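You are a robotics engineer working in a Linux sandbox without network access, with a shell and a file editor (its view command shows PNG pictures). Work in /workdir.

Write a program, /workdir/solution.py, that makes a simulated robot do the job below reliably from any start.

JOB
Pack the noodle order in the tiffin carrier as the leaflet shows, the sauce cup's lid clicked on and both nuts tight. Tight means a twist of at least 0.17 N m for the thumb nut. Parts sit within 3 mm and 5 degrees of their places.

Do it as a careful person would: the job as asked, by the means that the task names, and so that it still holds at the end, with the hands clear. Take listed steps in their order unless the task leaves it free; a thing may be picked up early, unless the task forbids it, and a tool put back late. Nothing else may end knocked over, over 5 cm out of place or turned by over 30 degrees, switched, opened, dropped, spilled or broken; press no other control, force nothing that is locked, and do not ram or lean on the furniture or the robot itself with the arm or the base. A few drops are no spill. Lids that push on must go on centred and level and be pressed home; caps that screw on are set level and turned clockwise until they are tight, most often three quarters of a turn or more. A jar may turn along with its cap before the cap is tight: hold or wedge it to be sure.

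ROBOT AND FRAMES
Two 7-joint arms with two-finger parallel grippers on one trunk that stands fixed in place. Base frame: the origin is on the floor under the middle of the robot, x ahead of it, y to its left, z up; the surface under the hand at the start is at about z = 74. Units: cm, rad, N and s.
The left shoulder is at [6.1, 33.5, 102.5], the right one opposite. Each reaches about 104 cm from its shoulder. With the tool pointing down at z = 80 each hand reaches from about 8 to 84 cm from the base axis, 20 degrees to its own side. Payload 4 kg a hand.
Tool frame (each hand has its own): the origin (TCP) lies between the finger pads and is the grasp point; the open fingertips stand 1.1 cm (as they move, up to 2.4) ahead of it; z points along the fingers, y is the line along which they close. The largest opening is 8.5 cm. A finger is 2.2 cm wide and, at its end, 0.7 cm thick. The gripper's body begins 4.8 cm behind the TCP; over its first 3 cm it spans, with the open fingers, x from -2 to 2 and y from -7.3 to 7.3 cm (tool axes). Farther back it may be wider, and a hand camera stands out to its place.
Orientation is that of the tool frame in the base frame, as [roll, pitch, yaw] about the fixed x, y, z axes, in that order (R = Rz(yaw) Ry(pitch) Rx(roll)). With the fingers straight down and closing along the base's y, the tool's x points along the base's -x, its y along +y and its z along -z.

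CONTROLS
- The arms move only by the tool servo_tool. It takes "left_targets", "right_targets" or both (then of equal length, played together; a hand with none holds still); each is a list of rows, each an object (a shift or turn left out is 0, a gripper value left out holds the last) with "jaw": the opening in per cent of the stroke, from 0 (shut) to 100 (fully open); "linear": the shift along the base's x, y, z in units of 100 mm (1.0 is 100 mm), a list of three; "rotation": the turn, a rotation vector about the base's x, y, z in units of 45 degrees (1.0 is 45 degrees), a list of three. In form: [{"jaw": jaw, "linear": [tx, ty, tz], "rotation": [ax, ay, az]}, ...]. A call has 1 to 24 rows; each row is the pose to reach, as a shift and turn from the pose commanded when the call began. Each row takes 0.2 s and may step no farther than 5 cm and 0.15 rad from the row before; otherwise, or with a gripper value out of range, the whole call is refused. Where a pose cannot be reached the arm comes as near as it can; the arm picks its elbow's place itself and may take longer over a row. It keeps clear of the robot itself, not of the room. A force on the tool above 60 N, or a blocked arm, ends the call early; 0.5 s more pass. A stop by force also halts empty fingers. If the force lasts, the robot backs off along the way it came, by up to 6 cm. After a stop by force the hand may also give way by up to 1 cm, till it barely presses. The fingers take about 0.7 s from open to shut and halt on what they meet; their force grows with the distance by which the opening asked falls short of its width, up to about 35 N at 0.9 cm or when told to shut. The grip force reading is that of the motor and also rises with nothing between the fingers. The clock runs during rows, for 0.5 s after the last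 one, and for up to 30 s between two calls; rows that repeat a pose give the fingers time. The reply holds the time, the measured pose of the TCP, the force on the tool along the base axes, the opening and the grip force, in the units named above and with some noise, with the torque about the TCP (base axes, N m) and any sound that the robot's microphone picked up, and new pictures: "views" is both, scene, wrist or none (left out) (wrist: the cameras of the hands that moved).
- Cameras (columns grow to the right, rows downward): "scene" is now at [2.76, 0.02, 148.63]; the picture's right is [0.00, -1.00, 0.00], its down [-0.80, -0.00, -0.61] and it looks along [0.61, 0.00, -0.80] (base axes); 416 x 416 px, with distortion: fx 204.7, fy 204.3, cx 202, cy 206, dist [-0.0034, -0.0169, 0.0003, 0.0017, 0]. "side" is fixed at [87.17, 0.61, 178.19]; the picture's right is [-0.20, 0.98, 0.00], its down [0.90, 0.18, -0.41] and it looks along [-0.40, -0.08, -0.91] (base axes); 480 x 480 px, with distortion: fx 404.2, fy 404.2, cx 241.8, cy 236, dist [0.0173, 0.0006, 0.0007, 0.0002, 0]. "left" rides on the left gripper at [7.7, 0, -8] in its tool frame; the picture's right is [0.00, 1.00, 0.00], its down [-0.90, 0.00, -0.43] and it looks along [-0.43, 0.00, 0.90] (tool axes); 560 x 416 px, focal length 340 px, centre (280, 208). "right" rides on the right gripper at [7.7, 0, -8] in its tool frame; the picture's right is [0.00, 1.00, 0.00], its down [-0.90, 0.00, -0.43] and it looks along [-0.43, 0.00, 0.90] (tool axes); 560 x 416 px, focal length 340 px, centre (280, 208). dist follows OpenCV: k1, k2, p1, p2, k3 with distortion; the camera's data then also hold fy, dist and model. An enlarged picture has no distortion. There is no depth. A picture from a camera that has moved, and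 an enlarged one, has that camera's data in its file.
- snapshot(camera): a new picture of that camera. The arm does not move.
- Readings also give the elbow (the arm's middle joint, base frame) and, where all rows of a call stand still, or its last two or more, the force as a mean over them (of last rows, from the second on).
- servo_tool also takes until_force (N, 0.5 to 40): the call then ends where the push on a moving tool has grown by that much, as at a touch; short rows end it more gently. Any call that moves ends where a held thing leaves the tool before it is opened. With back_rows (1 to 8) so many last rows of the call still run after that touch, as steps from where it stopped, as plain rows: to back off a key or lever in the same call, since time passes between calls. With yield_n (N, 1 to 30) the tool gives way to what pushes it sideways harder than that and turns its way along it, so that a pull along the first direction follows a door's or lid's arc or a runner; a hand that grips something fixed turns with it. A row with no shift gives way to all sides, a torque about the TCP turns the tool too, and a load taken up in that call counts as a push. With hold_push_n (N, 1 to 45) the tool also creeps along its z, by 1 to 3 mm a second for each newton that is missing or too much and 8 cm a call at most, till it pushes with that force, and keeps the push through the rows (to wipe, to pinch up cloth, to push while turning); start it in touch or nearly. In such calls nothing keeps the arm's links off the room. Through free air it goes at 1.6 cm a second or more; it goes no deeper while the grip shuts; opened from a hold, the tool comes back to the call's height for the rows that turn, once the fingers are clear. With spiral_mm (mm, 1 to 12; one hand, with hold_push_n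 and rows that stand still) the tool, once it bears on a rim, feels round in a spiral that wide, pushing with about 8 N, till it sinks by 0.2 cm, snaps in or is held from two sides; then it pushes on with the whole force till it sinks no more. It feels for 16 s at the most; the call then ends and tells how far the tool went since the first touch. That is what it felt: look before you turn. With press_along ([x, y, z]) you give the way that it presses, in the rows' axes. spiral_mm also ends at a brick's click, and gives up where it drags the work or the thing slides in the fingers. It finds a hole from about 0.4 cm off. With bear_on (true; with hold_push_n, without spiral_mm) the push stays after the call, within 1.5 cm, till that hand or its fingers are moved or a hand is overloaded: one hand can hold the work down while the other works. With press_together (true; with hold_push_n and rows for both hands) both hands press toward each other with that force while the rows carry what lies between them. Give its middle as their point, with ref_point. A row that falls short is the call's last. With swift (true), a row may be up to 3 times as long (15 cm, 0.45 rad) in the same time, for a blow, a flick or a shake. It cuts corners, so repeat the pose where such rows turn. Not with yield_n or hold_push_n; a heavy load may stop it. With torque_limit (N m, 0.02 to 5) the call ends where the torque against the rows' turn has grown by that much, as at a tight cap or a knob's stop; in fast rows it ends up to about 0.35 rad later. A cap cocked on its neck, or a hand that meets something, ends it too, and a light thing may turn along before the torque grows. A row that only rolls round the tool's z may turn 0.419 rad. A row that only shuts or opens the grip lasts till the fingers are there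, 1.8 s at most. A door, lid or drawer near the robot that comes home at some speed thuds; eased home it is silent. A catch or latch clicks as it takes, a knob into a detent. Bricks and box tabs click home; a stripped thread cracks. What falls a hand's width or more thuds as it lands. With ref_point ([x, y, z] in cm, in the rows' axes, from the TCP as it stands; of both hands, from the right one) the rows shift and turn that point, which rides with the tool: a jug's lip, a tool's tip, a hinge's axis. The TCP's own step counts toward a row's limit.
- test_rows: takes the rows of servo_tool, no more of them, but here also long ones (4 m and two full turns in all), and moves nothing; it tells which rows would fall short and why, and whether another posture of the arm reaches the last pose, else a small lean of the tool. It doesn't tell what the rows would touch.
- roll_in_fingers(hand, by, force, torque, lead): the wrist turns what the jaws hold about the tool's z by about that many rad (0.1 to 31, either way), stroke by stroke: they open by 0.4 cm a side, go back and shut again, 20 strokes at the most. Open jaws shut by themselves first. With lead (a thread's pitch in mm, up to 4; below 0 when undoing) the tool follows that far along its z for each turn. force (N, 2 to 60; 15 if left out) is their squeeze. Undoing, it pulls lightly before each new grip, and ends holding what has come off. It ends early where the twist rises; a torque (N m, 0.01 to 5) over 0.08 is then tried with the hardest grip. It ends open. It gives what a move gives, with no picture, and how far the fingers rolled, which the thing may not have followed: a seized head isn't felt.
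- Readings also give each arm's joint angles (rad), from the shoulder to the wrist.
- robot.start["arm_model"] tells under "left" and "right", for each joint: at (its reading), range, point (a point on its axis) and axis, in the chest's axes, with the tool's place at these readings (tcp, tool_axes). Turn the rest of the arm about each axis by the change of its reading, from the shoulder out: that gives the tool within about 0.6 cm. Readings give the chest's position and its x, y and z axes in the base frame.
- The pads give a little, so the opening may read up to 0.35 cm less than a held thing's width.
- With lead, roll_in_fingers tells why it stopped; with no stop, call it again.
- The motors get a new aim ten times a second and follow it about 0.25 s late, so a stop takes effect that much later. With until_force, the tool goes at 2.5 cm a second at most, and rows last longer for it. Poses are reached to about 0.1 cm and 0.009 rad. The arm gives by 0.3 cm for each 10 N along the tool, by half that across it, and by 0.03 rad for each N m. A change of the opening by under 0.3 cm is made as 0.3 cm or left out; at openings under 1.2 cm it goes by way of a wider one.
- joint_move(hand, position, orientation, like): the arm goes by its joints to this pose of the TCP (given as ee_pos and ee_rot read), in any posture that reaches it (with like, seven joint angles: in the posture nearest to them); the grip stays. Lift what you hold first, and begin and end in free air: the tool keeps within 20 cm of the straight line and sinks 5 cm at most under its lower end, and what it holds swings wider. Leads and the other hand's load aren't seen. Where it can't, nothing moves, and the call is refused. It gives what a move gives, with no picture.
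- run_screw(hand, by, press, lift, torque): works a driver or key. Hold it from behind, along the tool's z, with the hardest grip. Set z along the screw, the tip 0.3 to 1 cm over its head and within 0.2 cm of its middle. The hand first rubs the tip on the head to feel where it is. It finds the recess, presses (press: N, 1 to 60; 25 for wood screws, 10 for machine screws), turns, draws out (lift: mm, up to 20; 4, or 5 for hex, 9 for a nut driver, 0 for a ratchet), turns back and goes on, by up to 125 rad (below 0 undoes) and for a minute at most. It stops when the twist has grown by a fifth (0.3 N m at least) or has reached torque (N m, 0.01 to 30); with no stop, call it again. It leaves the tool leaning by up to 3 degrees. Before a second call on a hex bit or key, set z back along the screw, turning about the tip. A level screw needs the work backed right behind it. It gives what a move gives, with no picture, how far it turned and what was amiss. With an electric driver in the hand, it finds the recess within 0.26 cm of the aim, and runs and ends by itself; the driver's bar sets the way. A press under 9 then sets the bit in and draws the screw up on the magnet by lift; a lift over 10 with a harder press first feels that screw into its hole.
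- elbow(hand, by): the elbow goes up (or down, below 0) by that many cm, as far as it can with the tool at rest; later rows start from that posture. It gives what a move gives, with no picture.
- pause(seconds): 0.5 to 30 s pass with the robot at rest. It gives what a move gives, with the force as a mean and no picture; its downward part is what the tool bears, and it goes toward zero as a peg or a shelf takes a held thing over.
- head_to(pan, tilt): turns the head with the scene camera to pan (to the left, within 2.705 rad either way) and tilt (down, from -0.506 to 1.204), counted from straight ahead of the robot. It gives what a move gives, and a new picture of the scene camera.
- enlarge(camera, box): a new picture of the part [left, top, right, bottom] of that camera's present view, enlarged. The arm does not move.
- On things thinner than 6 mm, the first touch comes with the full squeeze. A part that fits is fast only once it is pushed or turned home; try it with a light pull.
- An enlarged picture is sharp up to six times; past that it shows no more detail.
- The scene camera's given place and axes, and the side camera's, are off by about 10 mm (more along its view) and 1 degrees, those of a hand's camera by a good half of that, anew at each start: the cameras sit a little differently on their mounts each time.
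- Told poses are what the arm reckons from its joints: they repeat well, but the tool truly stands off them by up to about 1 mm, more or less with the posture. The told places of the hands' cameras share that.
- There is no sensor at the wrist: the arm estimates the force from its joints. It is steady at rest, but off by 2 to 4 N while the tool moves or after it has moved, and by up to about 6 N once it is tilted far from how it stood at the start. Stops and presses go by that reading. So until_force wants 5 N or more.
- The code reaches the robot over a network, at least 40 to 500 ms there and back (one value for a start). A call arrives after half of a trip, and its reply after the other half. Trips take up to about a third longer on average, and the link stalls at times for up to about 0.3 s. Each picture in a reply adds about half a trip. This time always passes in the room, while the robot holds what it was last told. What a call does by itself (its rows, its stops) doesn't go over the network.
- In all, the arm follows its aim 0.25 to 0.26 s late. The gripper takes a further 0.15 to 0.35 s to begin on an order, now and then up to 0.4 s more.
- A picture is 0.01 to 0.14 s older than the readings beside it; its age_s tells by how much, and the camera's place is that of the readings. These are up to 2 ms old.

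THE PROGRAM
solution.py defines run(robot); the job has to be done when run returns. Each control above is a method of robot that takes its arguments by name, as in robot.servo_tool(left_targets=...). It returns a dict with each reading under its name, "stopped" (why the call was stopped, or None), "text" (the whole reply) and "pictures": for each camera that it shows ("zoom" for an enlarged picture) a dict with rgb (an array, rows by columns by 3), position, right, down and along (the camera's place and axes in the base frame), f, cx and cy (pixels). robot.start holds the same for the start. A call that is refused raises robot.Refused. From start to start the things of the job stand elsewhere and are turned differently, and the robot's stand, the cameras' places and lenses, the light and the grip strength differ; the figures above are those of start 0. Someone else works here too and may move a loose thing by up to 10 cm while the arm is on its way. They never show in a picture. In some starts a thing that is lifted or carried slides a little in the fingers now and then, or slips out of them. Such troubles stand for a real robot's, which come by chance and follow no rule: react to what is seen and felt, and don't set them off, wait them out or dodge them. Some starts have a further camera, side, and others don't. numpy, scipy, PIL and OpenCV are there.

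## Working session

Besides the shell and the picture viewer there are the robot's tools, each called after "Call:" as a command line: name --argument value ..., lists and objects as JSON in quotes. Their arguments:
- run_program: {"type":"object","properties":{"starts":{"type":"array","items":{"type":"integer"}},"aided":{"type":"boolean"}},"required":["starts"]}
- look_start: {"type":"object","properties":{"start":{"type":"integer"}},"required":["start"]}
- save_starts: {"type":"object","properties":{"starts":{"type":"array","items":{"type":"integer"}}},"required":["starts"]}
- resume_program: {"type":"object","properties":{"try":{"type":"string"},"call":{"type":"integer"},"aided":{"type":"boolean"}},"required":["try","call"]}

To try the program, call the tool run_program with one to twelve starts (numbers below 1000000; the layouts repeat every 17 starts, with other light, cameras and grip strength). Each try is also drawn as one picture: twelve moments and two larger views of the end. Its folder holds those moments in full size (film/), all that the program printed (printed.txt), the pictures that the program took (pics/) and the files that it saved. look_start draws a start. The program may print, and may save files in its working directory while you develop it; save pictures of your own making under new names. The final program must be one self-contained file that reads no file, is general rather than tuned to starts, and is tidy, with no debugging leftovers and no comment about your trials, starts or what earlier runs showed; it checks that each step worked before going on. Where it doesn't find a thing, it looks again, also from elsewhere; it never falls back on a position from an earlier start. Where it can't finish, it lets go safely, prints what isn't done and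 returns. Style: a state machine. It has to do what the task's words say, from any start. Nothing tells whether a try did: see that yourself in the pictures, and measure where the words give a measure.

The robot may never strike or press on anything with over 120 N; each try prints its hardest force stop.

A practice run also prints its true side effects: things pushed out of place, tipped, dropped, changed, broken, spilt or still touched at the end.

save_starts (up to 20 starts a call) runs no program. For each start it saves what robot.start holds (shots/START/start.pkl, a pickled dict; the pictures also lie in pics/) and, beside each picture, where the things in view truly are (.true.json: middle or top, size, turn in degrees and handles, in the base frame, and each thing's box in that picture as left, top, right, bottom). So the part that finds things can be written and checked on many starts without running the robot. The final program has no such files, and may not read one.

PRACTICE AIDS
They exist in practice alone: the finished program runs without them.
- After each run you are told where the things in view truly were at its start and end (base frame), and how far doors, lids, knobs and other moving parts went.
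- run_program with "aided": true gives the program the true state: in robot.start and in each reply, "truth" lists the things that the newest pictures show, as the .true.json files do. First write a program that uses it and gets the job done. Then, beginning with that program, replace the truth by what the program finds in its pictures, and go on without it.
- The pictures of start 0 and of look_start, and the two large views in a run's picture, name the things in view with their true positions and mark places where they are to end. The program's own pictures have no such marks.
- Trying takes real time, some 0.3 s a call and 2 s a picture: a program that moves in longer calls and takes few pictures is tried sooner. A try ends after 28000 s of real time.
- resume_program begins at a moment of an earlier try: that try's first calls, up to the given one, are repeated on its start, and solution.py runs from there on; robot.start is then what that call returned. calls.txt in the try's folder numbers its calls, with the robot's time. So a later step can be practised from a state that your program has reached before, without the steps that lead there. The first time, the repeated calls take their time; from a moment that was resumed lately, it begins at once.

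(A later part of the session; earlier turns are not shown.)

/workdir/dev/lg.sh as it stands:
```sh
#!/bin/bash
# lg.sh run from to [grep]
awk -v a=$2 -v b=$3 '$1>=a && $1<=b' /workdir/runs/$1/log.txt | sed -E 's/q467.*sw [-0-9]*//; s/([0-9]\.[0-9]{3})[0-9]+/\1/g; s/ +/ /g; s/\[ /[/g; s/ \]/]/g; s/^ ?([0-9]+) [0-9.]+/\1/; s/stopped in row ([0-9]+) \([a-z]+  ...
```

```bash
cd /workdir; for a in "0 336 343" "4 300 305" "10 296 303" "2 338 347" "6 340 349"; do set -- $a; echo "-- $1"; L=1 W=170 dev/lg.sh 028_start$1 $2 $3 | grep -v 'guard\|aim' | sed -E 's/ Tz [-0-9.]+//'; done; for s in 0 4; do dev/lg.sh 028_start$s 0 700 'roll_' | head -4 | cut -c1-100; done
```

```text
-- 0
336 r [56.42 9.95 95.37] yaw -107.6 lean [-0.05 0.23] F [-1.8 -0.5 1.6] op 3.65 0.1 
337 r roll_ [56.5 10.04 95.27] yaw 55.5 lean [0.31 0.25] F [-2.29 0.16 0.62] op 3.6 0.0 fingers rolled: 16.005 | strokes: 6
338 r [56.5 10.03 95.37] yaw 55.5 lean [0.31 0.25] F [-2.3 0.4 -0.3] op 3.6 0.1 
339 r roll_ [56.48 10.09 95.15] yaw 55.1 lean [-0.35 -0.5] F [-1.83 0.54 0.75] op 3.55 0.0 fingers rolled: 15.708 | strokes: 6
340 r [56.49 10.09 95.37] yaw 55.1 lean [-0.35 -0.5] F [-1.7 0. 0.] op 3.55 0.0 
341 r roll_ [56.53 9.99 95.06] yaw -124.9 lean [-0.01 -0.11] F [-1.43 0.78 1.54] op 0.0 28.5 fingers rolled: 0.0 | strokes: 0 | stopped: the grip shut on nothing
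342 r [56.52 10.01 97.58] yaw -124.9 lean [-0.01 -0.11] F [-1.7 1. -0.3] op 0.0 27.9 
342 == CHECK first nut
343 r [56.57 10.19 97.23] yaw -107.7 lean [0.3 -0.] F [-1.2 4.7 -1.4] op 8.52 0.2 
-- 4
300 r [57.9 5.57 95.42] yaw -90.8 lean [0.06 0.09] F [0.3 0.6 -1.3] op 3.65 0.0 
301 r roll_ [58. 5.67 95.18] yaw 72.3 lean [-0.25 0.54] F [0.9 -0.45 0.35] op 3.59 0.1 fingers rolled: 16.005 | strokes: 6
302 r [58.03 5.71 95.45] yaw 72.3 lean [-0.25 0.54] F [-0.2 -0.4 0.1] op 3.59 0.0 
303 r roll_ [58.02 5.69 95.14] yaw -127.7 lean [-0.75 0.62] F [-0.75 -1.65 -0.69] op 0.0 14.9 fingers rolled: 12.915 | strokes: 5 | stopped: the grip shut on not
304 r [58.06 5.67 97.66] yaw -127.7 lean [-0.75 0.62] F [1. -1.2 -0.6] op 0.0 15.2 
304 == CHECK first nut
305 r [57.86 5.57 97.27] yaw -90.8 lean [-0.11 0.21] F [0.01 -0.57 -0.55] op 8.53 0.0 
-- 10
296 r [61.96 1.58 95.41] yaw -121.6 lean [-0.01 -0.02] F [-0.3 0.9 0.7] op 3.6 0.0 
297 r roll_ [62.06 1.7 95.09] yaw 48.5 lean [0.29 0.24] F [0.18 -0.9 1.37] op 3.56 0.1 fingers rolled: 15.882 | strokes: 6
298 r [62.05 1.64 95.44] yaw 48.5 lean [0.29 0.24] F [0.5 -1. 0.1] op 3.56 0.0 
299 r roll_ [62.2 1.86 95.17] yaw 48.0 lean [0.05 -0.55] F [0.17 -0.08 2.3] op 3.56 0.0 fingers rolled: 15.708 | strokes: 6
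300 r [62.19 1.82 95.41] yaw 48.0 lean [0.05 -0.55] F [-0.2 -0.4 1.5] op 3.56 0.0 
301 r roll_ [62.13 1.84 95.17] yaw -132.2 lean [0.08 -0.51] F [2.16 0.2 1.01] op 0.0 29.2 fingers rolled: 3.142 | strokes: 2 | stopped: the grip shut on nothing
302 r [62.13 1.85 97.64] yaw -132.2 lean [0.08 -0.51] F [1.8 0.3 0.5] op 0.0 29.1 
302 == CHECK first nut
303 r [61.97 1.85 97.31] yaw -121.5 lean [0.35 0.36] F [-0.5 3.7 2.3] op 8.53 0.0 
-- 2
338 match 1.00 <67.01 -13.24 94.51 yaw 105.7 tilt 0.4> moved [-0.04 0.09 -0.08] [0.16 0.19 0.]
338 TRUTH thumb nut [63.5, -0.2, 92.8] -119.0 0 [92.1, 93.5]
338 TRUTH thumb nut [67.0, -13.3, 95.3] -15.0 0 [94.6, 96.0]
340 r [67.16 -13.35 96.63] yaw 105.6 lean [0.1 -0.36] F [1.7 -2.4 0.7] op 2.41 37.1 
341 r [67.05 -13.29 95.22] yaw 105.6 lean [0.17 -0.17] F [1.9 -0.1 1.8] op 2.41 36.8 
341 load at <67.05 -13.27 92.57 yaw 105.6 tilt 0.3> wanted 92.60
342 r roll_ [67.06 -13.4 95.09] yaw -134.6 lean [-0.39 -0.07] F [1.7 -0.97 -0.54] op 0.0 30.4 fingers rolled: 1.047 | strokes: 1 | stopped: the grip shut on noth
343 r [66.97 -13.38 97.63] yaw -134.6 lean [-0.43 -0.19] F [0.4 -0.8 -0.9] op 0.0 29.4 
343 == CHECK second nut
344 r [67.1 -13.32 97.24] yaw 105.6 lean [0.06 -0.2] F [1.4 -1.2 -0.5] op 8.51 0.0 
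345 match 0.16 <66.88 -13.62 92.58 yaw 105.5 tilt 0.1> moved [-0.23 -0.29 0.13] [-0.09 -0.01 -0.09]
345 match 0.18 <66.90 -13.71 92.70 yaw 106.2 tilt 0.3> moved [-0.2 -0.38 0.25] [0.21 0.27 0.59]
345 TRUTH thumb nut [65.4, -2.0, 92.8] -143.0 0 [92.1, 93.5]
345 TRUTH thumb nut [63.5, -15.5, 93.3] -97.0 0 [92.6, 94.0]
345 SETBACK the second nut is not where it was
345 == RECOVER second nut
346 l pause [40.04 41.98 105.97] yaw 105.7 lean [0.2 0.15] F [-0.73 1.08 -0.39] op 8.51 0.0 
347 r pause [67.12 -13.3 97.29] yaw 105.7 lean [0.09 -0.31] F [1.46 -1.27 -0.44] op 8.51 0.0 
-- 6
340 r [70.78 -32.94 76.92] yaw -179.9 lean [-0.17 -20.4] F [-2.14 0.8 0.4] op 3.27 0.0 
341 r [70.72 -32.98 78.35] yaw -179.9 lean [-0.17 -20.4] F [-2. 1.6 -1.7] op 3.27 0.0 
341 plan right packs <71.00 -33.00 74.00 yaw 120.0 tilt 0.0> -> <55.96 -8.58 92.45 yaw 91.5 tilt 0.0> lean 0 4.65
341 == SIGHT second nut
342 r [56.01 -8.6 97.35] yaw 91.7 lean [-0.1 -0.32] F [-1.6 0.2 -1.5] op 8.53 0.0 
343 match 0.75 <59.34 -2.59 74.00 yaw 60.7 tilt 0.0> moved [0.13 0.01 -0.] [0. 0. -0.82]
343 match 0.74 <59.34 -2.59 74.00 yaw 60.6 tilt 0.0> moved [0.13 0.01 -0.] [-0. 0. -0.83]
343 TRUTH tiffin frame [59.3, -2.5, 83.6] -120.0 0 [74.0, 93.3]
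344 tips 0.89 <59.26 -2.52 74.00 yaw 60.7 tilt 0.0> moved [-0.08 0.07 0.] -0.00
344 == TAKE second nut
345 r [70.96 -32.97 78.28] yaw 119.7 lean [0.2 0.35] F [-1.7 0. -2.3] op 4.64 0.0 
346 match 1.00 <71.03 -32.93 74.00 yaw 120.0 tilt 0.0> moved [0.03 0.07 -0.] [-0. 0. -0.]
346 TRUTH thumb nut [71.1, -32.9, 74.7] 172.0 0 [74.0, 75.4]
347 r [71.04 -32.96 78.37] yaw 120.2 lean [0.2 -0.12] F [-1.9 -0.2 -1.5] op 4.64 0.1 
348 r [71.01 -32.89 76.64] yaw 120.2 lean [0.2 -0.12] F [-1.5 0. -0.4] op 4.64 0.0 
349 r [71.03 -32.89 76.68] yaw 120.2 lean [0.1 -0.18] F [-1.54 0.01 -0.36] op 2.4 20.9 
331 r roll_ [56.49 9.99 95.75] yaw 161.4 F [-1.1 0.16 -0.26] op 3.48 0.0 fingers rolled: 10.996 | st
337 r roll_ [56.5 10.04 95.27] yaw 55.5 F [-2.29 0.16 0.62] op 3.6 0.0 fingers rolled: 16.005 | stro
339 r roll_ [56.48 10.09 95.15] yaw 55.1 F [-1.83 0.54 0.75] op 3.55 0.0 fingers rolled: 15.708 | st
341 r roll_ [56.53 9.99 95.06] yaw -124.9 F [-1.43 0.78 1.54] op 0.0 28.5 fingers rolled: 0.0 | stro
295 r roll_ [57.98 5.64 95.05] yaw 178.4 F [0.66 0.11 -0.61] op 3.51 0.1 fingers rolled: 10.996 | st
301 r roll_ [58. 5.67 95.18] yaw 72.3 F [0.9 -0.45 0.35] op 3.59 0.1 fingers rolled: 16.005 | stroke
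303 r roll_ [58.02 5.69 95.14] yaw -127.7 F [-0.75 -1.65 -0.69] op 0.0 14.9 fingers rolled: 12.915 |
```

```bash
cd /workdir
grep -h -A9 '== SCREW_ON' runs/028_start{0,2,3,4,6,8,10}/log.txt | grep 'load at' | awk '{print $7}' | tr '\n' ' '; echo; for s in 0 2 3 4 5 6 8 9 10 13 16; do echo "-- $s $(grep -m1 -E 'op 0.48' runs/028_start$s/log.txt | sed -E 's/.*op 0.48 ([0-9.]+).*/\1/')" $(grep -E 'ERROR (skewer|noodle|sauce|cup)' runs/028_start$s/log.txt | sed -E 's/.*ERROR (...)[a-z ]*<([-0-9.]+) ([-0-9.]+) .*yaw ([-0-9.]+) tilt.*base.*/\1 \2,\3/' | tr '\n' '|'); done
```

```text
92.59 92.57 92.60 92.61 92.61 92.58 92.58 92.63 92.62 93.16 
-- 0 32.8 ske 0.02,-0.11|noo -0.25,0.26|noo 0.07,0.02|sau -0.07,-0.01|cup -0.06,-0.00|cup -0.13,-0.07|
-- 2  ske -0.03,0.01|noo 0.03,-0.02|sau -0.08,0.01|cup 0.04,-0.02|cup 0.00,-0.01|
-- 3  ske -0.02,-0.17|ske 0.04,-0.15|noo -0.47,0.04|noo 0.02,0.05|sau -0.06,-0.03|cup -0.05,0.01|cup -0.11,-0.05|
-- 4  ske -0.00,0.06|noo 0.05,0.01|sau -0.08,-0.05|cup -0.07,0.02|cup -0.15,-0.04|
-- 5 23.8 ske -0.04,-0.06|noo -0.14,0.06|sau -0.07,-0.07|cup -0.01,-0.03|cup -0.07,-0.11|
-- 6  ske -0.09,-0.01|noo -0.25,0.26|noo -0.01,0.02|sau -0.06,0.01|cup 0.02,-0.07|cup -0.03,-0.04|
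-- 8 22.6 ske 0.02,0.31|ske -0.04,0.05|noo 0.05,0.00|sau -0.06,-0.01|cup -0.08,-0.08|cup -0.14,-0.13|cup 0.04,0.02|
-- 9  ske 0.01,-0.18|ske -0.13,0.14|ske -0.10,0.15|
-- 10  ske -0.01,-0.04|noo -0.14,-0.01|sau -0.08,-0.05|cup -0.02,0.01|cup -0.12,-0.04|
-- 13  ske 0.02,0.13|noo -1.78,-0.31|
-- 16  ske 0.00,-0.39|ske 0.03,0.10|
```

```bash
cd /workdir; grep -n 'left the tool' runs/028*/log.txt | sed -E 's/ +/ /g; s/q467.*sw [-0-9]*//' | cut -c1-260 | head -3;  grep -E 'SETBACK a part' runs/028*/log.txt | cut -c1-45 | tr '\n' ' '; echo; n=$(grep -m1 'SETBACK a part' runs/028_start0/log.txt | awk '{print $1}'); dev/lg.sh 028_start0 $((n-7)) $((n+3))
```

```text
runs/028_start0/log.txt:450: 256 500.5 r servo [ 46.72 -26.64 92.72] yaw -179.7 lean [0.21 0. ] F [-3. 0.8 -0.5] Tz -0.16 op 0.0 27.7  stopped in row 4 (right hand): the held thing left the tool; the commanded pose is now the measured one
runs/028_start13/log.txt:291: 157 268.8 r servo [ 42.8 -12.94 77.43] yaw 90.1 lean [ 0. -0.21] F [-0.42 0.47 -0.3 ] Tz 0.02 op 5.33 1.7  stopped in row 5 (right hand): the held thing left the tool; the commanded pose is now the measured one
runs/028_start16/log.txt:296: 171 343.7 l servo [53.8 -5.24 77.95] yaw 75.0 lean [-0.16 -0.17] F [ 1.21 -0.21 1.95] Tz 0.20 op 5.0 1.7  stopped in row 5 (left hand): the held thing left the tool; the commanded pose is now the measured one
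runs/028_start0/log.txt: 256  500.5 SETBACK a runs/028_start13/log.txt: 157  268.8 SETBACK  runs/028_start16/log.txt: 171  343.7 SETBACK  runs/028_start16/log.txt: 183  367.9 SETBACK  runs/028_start16/log.txt: 248  504.4 SETBACK  runs/028_start5/log.txt: 267  427.7 SETBACK a runs/028_start9/log.txt: 118  211.7 SETBACK a 
249 match 0.74 <58.01 3.42 84.47 yaw -78.2 tilt 0.1> moved [-0.03 -0.02 -0.] [-0. -0. 0.28]
249 match 0.73 <58.01 3.42 84.47 yaw -78.2 tilt 0.1> moved [-0.03 -0.02 -0.] [-0. -0. 0.29]
249 TRUTH red tin [57.9, 3.5, 87.0] 102.0 0 [84.4, 89.6]
249 == TAKE tiffin lid
250 r [46.85 -26.49 79.42] yaw 179.8 F [-1.9 0.9 1.6] op 4.32 0.1 
251 match 1.00 <46.75 -26.62 74.00 yaw 180.0 tilt 0.0> moved [-0.18 -0.02 0.] [-0. 0. -0.]
251 TRUTH tiffin lid [46.7, -26.6, 75.2] 168.0 0 [74.0, 76.4]
252 r [46.78 -26.64 79.45] yaw -179.7 F [-1.8 0.3 1.7] op 4.32 0.1 
253 r [46.72 -26.62 77.49] yaw -179.7 F [-1.4 0.5 1.6] op 4.32 0.1 
254 r [46.74 -26.62 77.52] yaw -179.7 F [-1.45 0.3 1.49] op 2.09 34.9 
255 r [46.77 -26.62 79.58] yaw -179.7 F [-1.4 -0.1 -1.] op 2.09 34.6 
255 == SET_IN tiffin lid
256 r [46.72 -26.64 92.72] yaw -179.7 F [-3. 0.8 -0.5] op 0.0 27.7 S4 the held thing left the tool; the commanded pose is now the measured one
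256 SETBACK a part slipped out of the right hand
256 == RECOVER tiffin lid
257 l pause [40.01 42.01 105.98] yaw 102.2 F [0.06 -0.13 0.33] op 8.52 0.0 
258 r pause [46.7 -26.63 92.71] yaw -179.7 F [-1.64 0.59 0.53] op 0.0 28.5 
259 r [46.7 -26.63 92.71] yaw -179.7 F [-1.64 0.6 0.49] op 1.01 0.1 
```

```bash
cd /workdir; ls; wc -l dev/src/*.py
```

```text
dev
pics
runs
shots
solution.py
start0
   25 dev/src/05_debug.py
  115 dev/src/10_math.py
   77 dev/src/15_hull.py
  215 dev/src/20_arm.py
   66 dev/src/25_outline.py
  204 dev/src/30_view.py
   64 dev/src/35_mount.py
  191 dev/src/40_parts.py
   76 dev/src/50_find.py
   93 dev/src/55_scene.py
  248 dev/src/60_plan.py
  637 dev/src/70_job.py
 2011 total
```

```bash
cd /workdir; cat dev/src/00* dev/src/05_debug.py dev/src/10_math.py dev/src/15_hull.py dev/src/20_arm.py
```

```text
import pickle, time as _time  #D
import numpy as _np  #D
_np.set_printoptions(precision=2, suppress=True, linewidth=170)  #D
_LOG = open('log.txt', 'w')  #D
_NOW = [0.0, 0]  #D
_T0 = _time.time()  #D
_TRUTH = {}  #D
def dbg(*a):  #D
    print('%4d %6.1f' % (_NOW[1], _NOW[0]), *a, *(['wall %d' % (_time.time() - _T0)] if a[0] == '==' else []), file=_LOG); _LOG.flush()  #D
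def _note(name, r):  #D
    _NOW[1] += 1  #D
    _NOW[0] = r.get('time', _NOW[0])  #D
    if r.get('truth'): _TRUTH['now'] = r['truth']  #D
    return ' | '.join(l for l in r['text'].split('\n') if not (l.startswith(('time:', 'left_', 'right_', 'chest', 'head pan')) or 'joints allow' in l))  #D
_TAG = ['']  #D
def _keep(view, side, opening):  #D
    with open('views.pkl', 'ab') as f:  #D
        import cv2  #D
        pickle.dump(dict(call=_NOW[1], tag=_TAG[0], png=cv2.imencode('.png', view.rgb)[1], f=view.f, c=view.centre, side=side, opening=opening,  #D
                         tool=(view.tool.p, view.tool.R), mount=(view.mount.p, view.mount.R), truth=_TRUTH.get('now')), f)  #D
_NAMES = {'frame': 'tiffin frame', 'skewer': 'meatball skewer', 'sauce cup': 'chilli sauce cup', 'handle': 'carrying handle', 'first nut': 'thumb nut', 'second nut': 'thumb nut'}  #D
def _truth(part, pose=None):  #D
    names, near = [_NAMES.get(part.name, part.name)], (pose or part.pose).p  #D
    for t in _TRUTH.get('now') or []:  #D
        if t['name'] in names and norm(vec(*t['centre']) - near) < 14: dbg('   TRUTH', t['name'], t['centre'], t['yaw'], t['tilt'], t['foot_top_z'])  #D
import enum
import itertools
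import math
import re
from functools import partial

import cv2
import numpy as np
from scipy.spatial import ConvexHull, cKDTree
from scipy.spatial.transform import Rotation

# ---------------------------------------------------------------- poses

UP = np.array([0.0, 0.0, 1.0])
DOWN = np.diag([-1.0, 1.0, -1.0])      # tool axes with the fingers down, at yaw 0
TURN = 2 * math.pi
rad = math.radians


def vec(*values):
    return np.array(values, float)


def norm(v):
    return float(np.linalg.norm(v))


def unit(v):
    return v / np.maximum(np.linalg.norm(v, axis=-1, keepdims=True), 1e-9)


def wrap(angle, period=TURN):
    return (angle + period / 2) % period - period / 2


def heading(angle):
    return vec(math.cos(angle), math.sin(angle), 0)


def bearing(v):
    return math.atan2(v[1], v[0])


def turned(rotvec):
    return cv2.Rodrigues(np.array(rotvec, float))[0]


def rotvec_of(R):
    return Rotation.from_matrix(R).as_rotvec()


def rz(angle):
    return turned([0, 0, angle])


def lean_between(a, b):
    """The shortest turn, as a rotation vector, that takes direction a to b."""
    axis = np.cross(a, b)
    return unit(axis) * math.atan2(norm(axis), float(a @ b))


class Pose:
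    """A rigid placement: origin p and axes R (columns)."""

    def __init__(self, p, R=None):
        self.p = np.array(p, float)
        self.R = np.eye(3) if R is None else R

    def __matmul__(self, other):
        return Pose(self.p + self.R @ other.p, self.R @ other.R)

    def __call__(self, points):
        return np.asarray(points, float) @ self.R.T + self.p

    def inv(self):
        return Pose(-self.R.T @ self.p, self.R.T)

    def moved(self, shift):
        return Pose(self.p + shift, self.R)

    def up(self, height):
        return self.moved(height * UP)

    def at_height(self, z):
        return self.up(z - self.p[2])

    @property
    def yaw(self):
        return bearing(self.R[:, 0])

    @property
    def tilt(self):
        return math.acos(min(1.0, max(-1.0, self.R[2, 2])))

    def __repr__(self):  #D
        return '<%.2f %.2f %.2f yaw %.1f tilt %.1f>' % (*self.p, math.degrees(self.yaw), math.degrees(self.tilt))  #D


def upright(p, yaw=0.0):
    return Pose(p, rz(yaw))


def tool_pose(p, yaw, lean=(0, 0, 0)):
    return Pose(p, turned(lean) @ rz(yaw) @ DOWN)


def yaw_and_lean(pose):
    """Splits a tool pose into a turn about the vertical and a lean off it."""
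    lean = lean_between(-UP, pose.R[:, 2])
    return bearing((turned(-lean) @ pose.R @ DOWN)[:, 0]), lean


class Setback(Exception):
    """A step did not go as planned and has to be begun anew."""



# ---------------------------------------------------------------- solids
#
# A hull is an array with one row for each block: its middle, its half sizes and the radius
# by which its upright edges are rounded.

SIDES = (1, -1)
STROKE = 8.52


def block(low, high, rounding=0.0):
    low, high = np.minimum(low, high), np.maximum(low, high)
    return np.r_[(low + high) / 2, (high - low) / 2, rounding]


def puck(radius, low, high, x=0.0):
    return block((x - radius, -radius, low), (x + radius, radius, high), radius)


def skin_of(hull, spacing=1.3):
    """Points on the faces of these blocks."""
    points = []
    for row in hull:
        half = row[3:6]
        grid = np.array(list(itertools.product(*(np.linspace(-h, h, math.ceil(2 * h / spacing) + 1) for h in half))))
        grid = grid[(abs(grid) == half).any(1)]
        if row[6]:
            grid[:, :2] *= (abs(grid[:, :2]).max(1) / np.maximum(np.linalg.norm(grid[:, :2], axis=1), 1e-6))[:, None]
        points.append(grid + row[:3])
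    return np.vstack(points)


def gap(hull, pose, points):
    """The least distance, up to 4 cm, from the points to the hull at this pose."""
    local = pose.inv()(points)
    low, high = (hull[:, :3] - hull[:, 3:6]).min(0) - 4, (hull[:, :3] + hull[:, 3:6]).max(0) + 4
    local = local[((local > low) & (local < high)).all(1)]
    if not len(local):
        return 4.0
    beyond = abs(local[:, None] - hull[:, :3]) - hull[:, 3:6]
    corner = beyond[..., :2] + hull[:, 6:]
    across = np.linalg.norm(np.maximum(corner, 0), axis=-1) + np.minimum(corner.max(-1), 0) - hull[:, 6]
    outside = np.hypot(np.maximum(across, 0), np.maximum(beyond[..., 2], 0))
    return min(4.0, float((outside + np.minimum(np.maximum(across, beyond[..., 2]), 0)).min()))


def lowest(hull, pose):
    """The height of the hull's lowest corner."""
    return float((pose(hull[:, :3])[:, 2] - hull[:, 3:6] @ abs(pose.R[2])).min())


def tips_ahead(opening):
    """How far the fingertips stand ahead of the TCP."""
    return float(np.interp(opening, [0, 1.7, 4.3, 6.5, STROKE], [2.44, 2.44, 2.22, 1.78, 1.1]))


def finger_hull(opening):
    """The fingers and their knuckles, in tool axes."""
    half, tip = opening / 2, tips_ahead(opening)
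    hull = []
    for s in SIDES:
        for depth, inner, outer, back, front in (
                (1.1, half, half + 0.7, tip - 0.7, tip), (1.1, half, half + 1.35, tip - 4.2, tip - 0.7),
                (1.45, half, half + 2.9, tip - 5.0, tip - 4.15), (1.45, half, min(half + 4.2, 7.4), -5, tip - 4.8),
                (1.45, half, 7.4, -10, -4.8)):
            hull.append(block((-depth, s * inner, back), (depth, s * outer, front)))
    return np.array(hull)


def gripper_hull(opening):
    """The fingers with the gripper's body, its cameras and the wrist, in tool axes."""
    inner = opening / 2 + 2
    return np.vstack([finger_hull(opening), block((-2, -inner, -10), (2, inner, -4)), puck(3.9, -22, -9.8),
                      puck(4.8, -36, -22), block((-5.4, -1.6, -12.2), (-3.0, 1.6, -8.1)),
                      block((6.2, -1.25, -11.6), (9.8, 1.25, -8.0)), block((3.5, -0.6, -12.6), (7.0, 0.6, -10)),
                      block((0, -4.5, -17.2), (7.9, 4.5, -14.1))])

# ---------------------------------------------------------------- the arms

WRIST = 30.95            # from the wrist's centre to the TCP
UPPER_ARM, FOREARM, REACH = 42.08, 31.43, 72.9
FAR_SIDE = -20           # how far a hand goes over to the other arm's side
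CAMERA = Pose([7.69, 0, -8.0], np.array([[0, -0.9027, -0.4302], [1, 0, 0], [0, -0.4302, 0.9027]]))
PICTURE = (560, 416)
FOCAL = 340.1
FIELD = vec(*PICTURE) / 2 / FOCAL


class Arm:
    """One arm with its gripper and hand camera."""

    def __init__(self, robot, side):
        self.robot, self.side = robot, side
        self.sign = 1 if side == 'left' else -1
        self.shoulder = vec(6.0, self.sign * 33.5, 102.5)
        self.mount, self.pad_jobs, self.calibrated = CAMERA, None, False
        self.sounds = []
        self.read(robot.start)

    def read(self, reply):
        def get(name):
            return reply[self.side + '_' + name]
        self.pose = Pose(get('ee_pos'), Rotation.from_euler('xyz', get('ee_rot')).as_matrix())
        self.force = vec(*reply.get(self.side + '_mean force', get('wrist_force')))  #D
        self.torque = vec(*get('torque'))  #D
        self.opening = get('opening')
        self.joints = get('joint angles')
        self.elbow = vec(*get('elbow'))
        self.sounds += re.findall(r'heard: (.*)', reply['text'])

    def call(self, control, **arguments):
        try:
            reply = getattr(self.robot, control)(**arguments)
        except self.robot.Refused as refusal:
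            dbg('REFUSED', control, refusal)  #D
            raise Setback('%s was refused: %s' % (control, refusal))
        _x = _note(control, reply)  #D
        self.read(reply)
        _y, _l = yaw_and_lean(self.pose)  #D
        dbg(self.side[0], control[:5], self.pose.p, 'yaw %.1f' % math.degrees(_y), 'lean', np.degrees(_l[:2]), 'F', self.force, 'Tz %.2f' % self.torque[2], 'op', self.opening, reply[self.side + '_gripper_force'], 'q467 %.2f %.2f %.2f sw %.0f' % (self.joints[3], self.joints[5], self.joints[6], math.degrees(self.swivel())), _x.replace('the force on the tool changed by as much as was asked; the commanded pose now lies on the row\'s line, as far along as the tool got', 'TOUCH'))  #D
        if 'left the tool' in (reply['stopped'] or ''):
            raise Setback('a part slipped out of the %s hand' % self.side)
        return reply

    # ---- what the arm can reach

    def wrist_of(self, pose):
        return pose.p - WRIST * pose.R[:, 2] - self.shoulder

    def wound_yaw(self, pose):
        """The tool's yaw, counted in the one turn that the last joint covers."""
        azimuth = bearing(self.wrist_of(pose))
        return azimuth + (yaw_and_lean(pose)[0] - azimuth) % TURN

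    def stretch(self, pose):
        """How much farther the arm could reach at this pose."""
        distance = norm(self.wrist_of(pose))
        return min(REACH - distance, distance - 30)

    def spare(self, point):
        """How much farther the arm could reach with its TCP at this point and the fingers down."""
        return min(REACH - math.dist(point + WRIST * UP, self.shoulder), self.sign * point[1] - FAR_SIDE)

    def margin(self, pose):
        """Room left at this pose before a joint's end, in cm of reach (10 degrees count as 2 cm)."""
        wrist, spare = self.wrist_of(pose), self.stretch(pose)
        if spare < 0:
            return spare
        distance = norm(wrist)
        bend = math.acos((distance ** 2 + FOREARM ** 2 - UPPER_ARM ** 2) / (2 * distance * FOREARM))
        elevation = math.asin(wrist[2] / distance) - bend
        forearm = heading(bearing(wrist)) * math.cos(elevation) + UP * math.sin(elevation)
        pitch_room = 2.0 - math.acos(float(forearm @ pose.R[:, 2]))
        roll_room = math.pi - 0.25 - abs(self.wound_yaw(pose) - bearing(wrist) - math.pi)
        return min(spare, 11.5 * pitch_room, 11.5 * roll_room)

    def swivel(self):
        """How far the elbow has swung aside from straight up."""
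        axis = unit(self.wrist_of(self.pose))
        elbow = self.elbow - self.shoulder
        top = unit(UP - axis * axis[2])
        return math.atan2(elbow @ np.cross(axis, top), elbow @ top)

    def raise_elbow(self):
        axis = unit(self.wrist_of(self.pose))
        elbow = self.elbow - self.shoulder
        radius = norm(elbow - axis * (elbow @ axis))
        sunk = radius * (1 - math.cos(self.swivel()))
        if sunk > 1.5:
            self.call('elbow', hand=self.side, by=sunk)

    # ---- moves

    def yaw_now(self):
        guess = bearing(self.wrist_of(self.pose)) + math.pi - self.sign * self.joints[6]
        return guess + wrap(yaw_and_lean(self.pose)[0] - guess)

    def play(self, poses, jaw=None, **options):
        """One call that runs through these poses."""
        rows = [{'linear': list((q.p - self.pose.p) / 10),
                 'rotation': list(rotvec_of(q.R @ self.pose.R.T) / (math.pi / 4))} for q in poses]
        if jaw is not None:
            rows[0]['jaw'] = min(100.0, max(0.0, 100 * jaw / STROKE))
        return self.call('servo_tool', **{self.side + '_targets': rows}, **options)

    def path(self, goals, step=4.0, turn=0.135, unwind=None):
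        """Rows along straight lines through the goals; on the way to unwind, the last joint gets back in its range."""
        rows, p = [], self.pose.p
        yaw, lean = self.yaw_now(), yaw_and_lean(self.pose)[1]
        for goal in goals:
            goal_yaw, goal_lean = yaw_and_lean(goal)
            goal_yaw = self.wound_yaw(goal) if goal is unwind else yaw + wrap(goal_yaw - yaw)
            angle = math.hypot(goal_yaw - yaw, norm(goal_lean - lean)) * 1.04
            count = math.ceil(max(norm(goal.p - p) / step, angle / turn))
            for share in np.arange(1, count + 1) / max(count, 1):
                rows.append(tool_pose(p + share * (goal.p - p), yaw + share * (goal_yaw - yaw),
                                      lean + share * (goal_lean - lean)))
            p, yaw, lean = goal.p, goal_yaw, goal_lean
        return rows + [goals[-1]]

    def follow(self, rows, jaw=None):
        """Goes through free air; a stop or a shortfall is a setback."""
        while rows:
            size = math.ceil(len(rows) / math.ceil(len(rows) / 24))
            batch, rows = rows[:size], rows[size:]
            reply = self.play(batch, jaw)
            jaw = None
            if not reply['stopped'] and not self.stands_at(batch[-1]):
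                reply = self.play(self.path(batch[-1:])[:24])
            if reply['stopped']:
                raise Setback('the %s arm was stopped: %s' % (self.side, reply['stopped']))
            if not self.stands_at(batch[-1]):
                raise Setback('the %s arm fell short' % self.side)

    def move(self, *goals, step=2.0):
        self.follow(self.path(goals, step))

    def stands_at(self, goal):
        return norm(self.pose.p - goal.p) < 0.6 and norm(rotvec_of(self.pose.R @ goal.R.T)) < 0.04

    def lower(self, point, force=6, axis=UP, step=1.0):
        """Brings the TCP down the axis to the point, without turning, or to what it meets. Gives the way left."""
        left = float((self.pose.p - point) @ axis)
        for _ in range(4):
            heights = np.linspace(left, 0, min(22, math.ceil(abs(left) / step)) + 1)[1:]
            reply = self.play([Pose(point + h * axis, self.pose.R) for h in (*heights, 0)], until_force=force)
            before, left = left, float((self.pose.p - point) @ axis)
            if not reply['stopped'] or before - left < 0.25 or left < 0.1:
                break
        return left

    def grip(self, opening):
        self.play([self.pose] * 5, opening)

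    def roll(self, angle):
        """Screws on what is between the fingers, gently. Tells whether that has come to a stop."""
        return 'stopped:' in self.call('roll_in_fingers', hand=self.side, by=angle, lead=0.7)['text']

    def twist(self, angle, torque, stops):
        """Turns what it holds clockwise, by the angle at most. Counts down the stops at which it stands the torque."""
        end = self.yaw_now() - angle
        while stops and self.yaw_now() > end + 0.1:
            turns = np.arange(0.05, self.yaw_now() - end, 0.06)[:24]
            reply = self.play([Pose(self.pose.p, rz(-turn) @ self.pose.R) for turn in turns], torque_limit=torque)
            if reply['stopped'] and 'torque grew' not in reply['stopped']:
                raise Setback('the %s arm was stopped: %s' % (self.side, reply['stopped']))
            stops -= bool(reply['stopped'])
        return stops

    # ---- pictures

    def view_of(self, picture):
        view = View(picture, self.pose, self.mount)
        _keep(view, self.side, self.opening)  #D
        return view

    def snapshot(self):
        reply = self.robot.snapshot(camera=self.side)
        _note('snapshot', reply)  #D
        return self.view_of(reply['pictures'][self.side]).cover(finger_hull(self.opening), self.pose)

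    def measure_pads(self):
        """Finds how the camera sits on the hand from pictures of the finger pads."""
        _TAG[0] = 'pads'  #D
        self.grip(0)
        shut = self.enlarge(vec(280, 297), 180)
        self.grip(STROKE)
        opened = [self.enlarge(vec(column, 326), 220) for column in (130, 430)]
        self.mount, self.pad_jobs, share = mount_from_pads(shut, opened)
        dbg('   pads %.2f' % share)  #D
        _TAG[0] = 'survey'  #D

    def pixels(self, points):
        q = (self.pose @ self.mount).inv()(points)
        return vec(*PICTURE) / 2 + FOCAL * q[..., :2] / np.maximum(q[..., 2:], 0.1)

    def enlarge(self, centre, width):
        width = min(max(width, PICTURE[0] / 6), PICTURE[0])
        half = vec(*PICTURE) * width / PICTURE[0] / 2
        centre = np.clip(centre, half, vec(*PICTURE) - half)
        reply = self.robot.enlarge(camera=self.side, box=[int(round(v)) for v in (*(centre - half), *(centre + half))])
        _note('enlarge', reply)  #D
        return self.view_of(reply['pictures']['zoom'])

    def zoom(self, points, border=8):
        """An enlarged picture that just holds these points."""
        pixels = np.clip(self.pixels(points), 0, PICTURE)
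        low, high = pixels.min(0) - border, pixels.max(0) + border
        view = self.enlarge((low + high) / 2, max((high - low) * vec(1, PICTURE[0] / PICTURE[1])))
        return view.cover(finger_hull(self.opening), self.pose)
cat: 'dev/src/00*': No such file or directory
```

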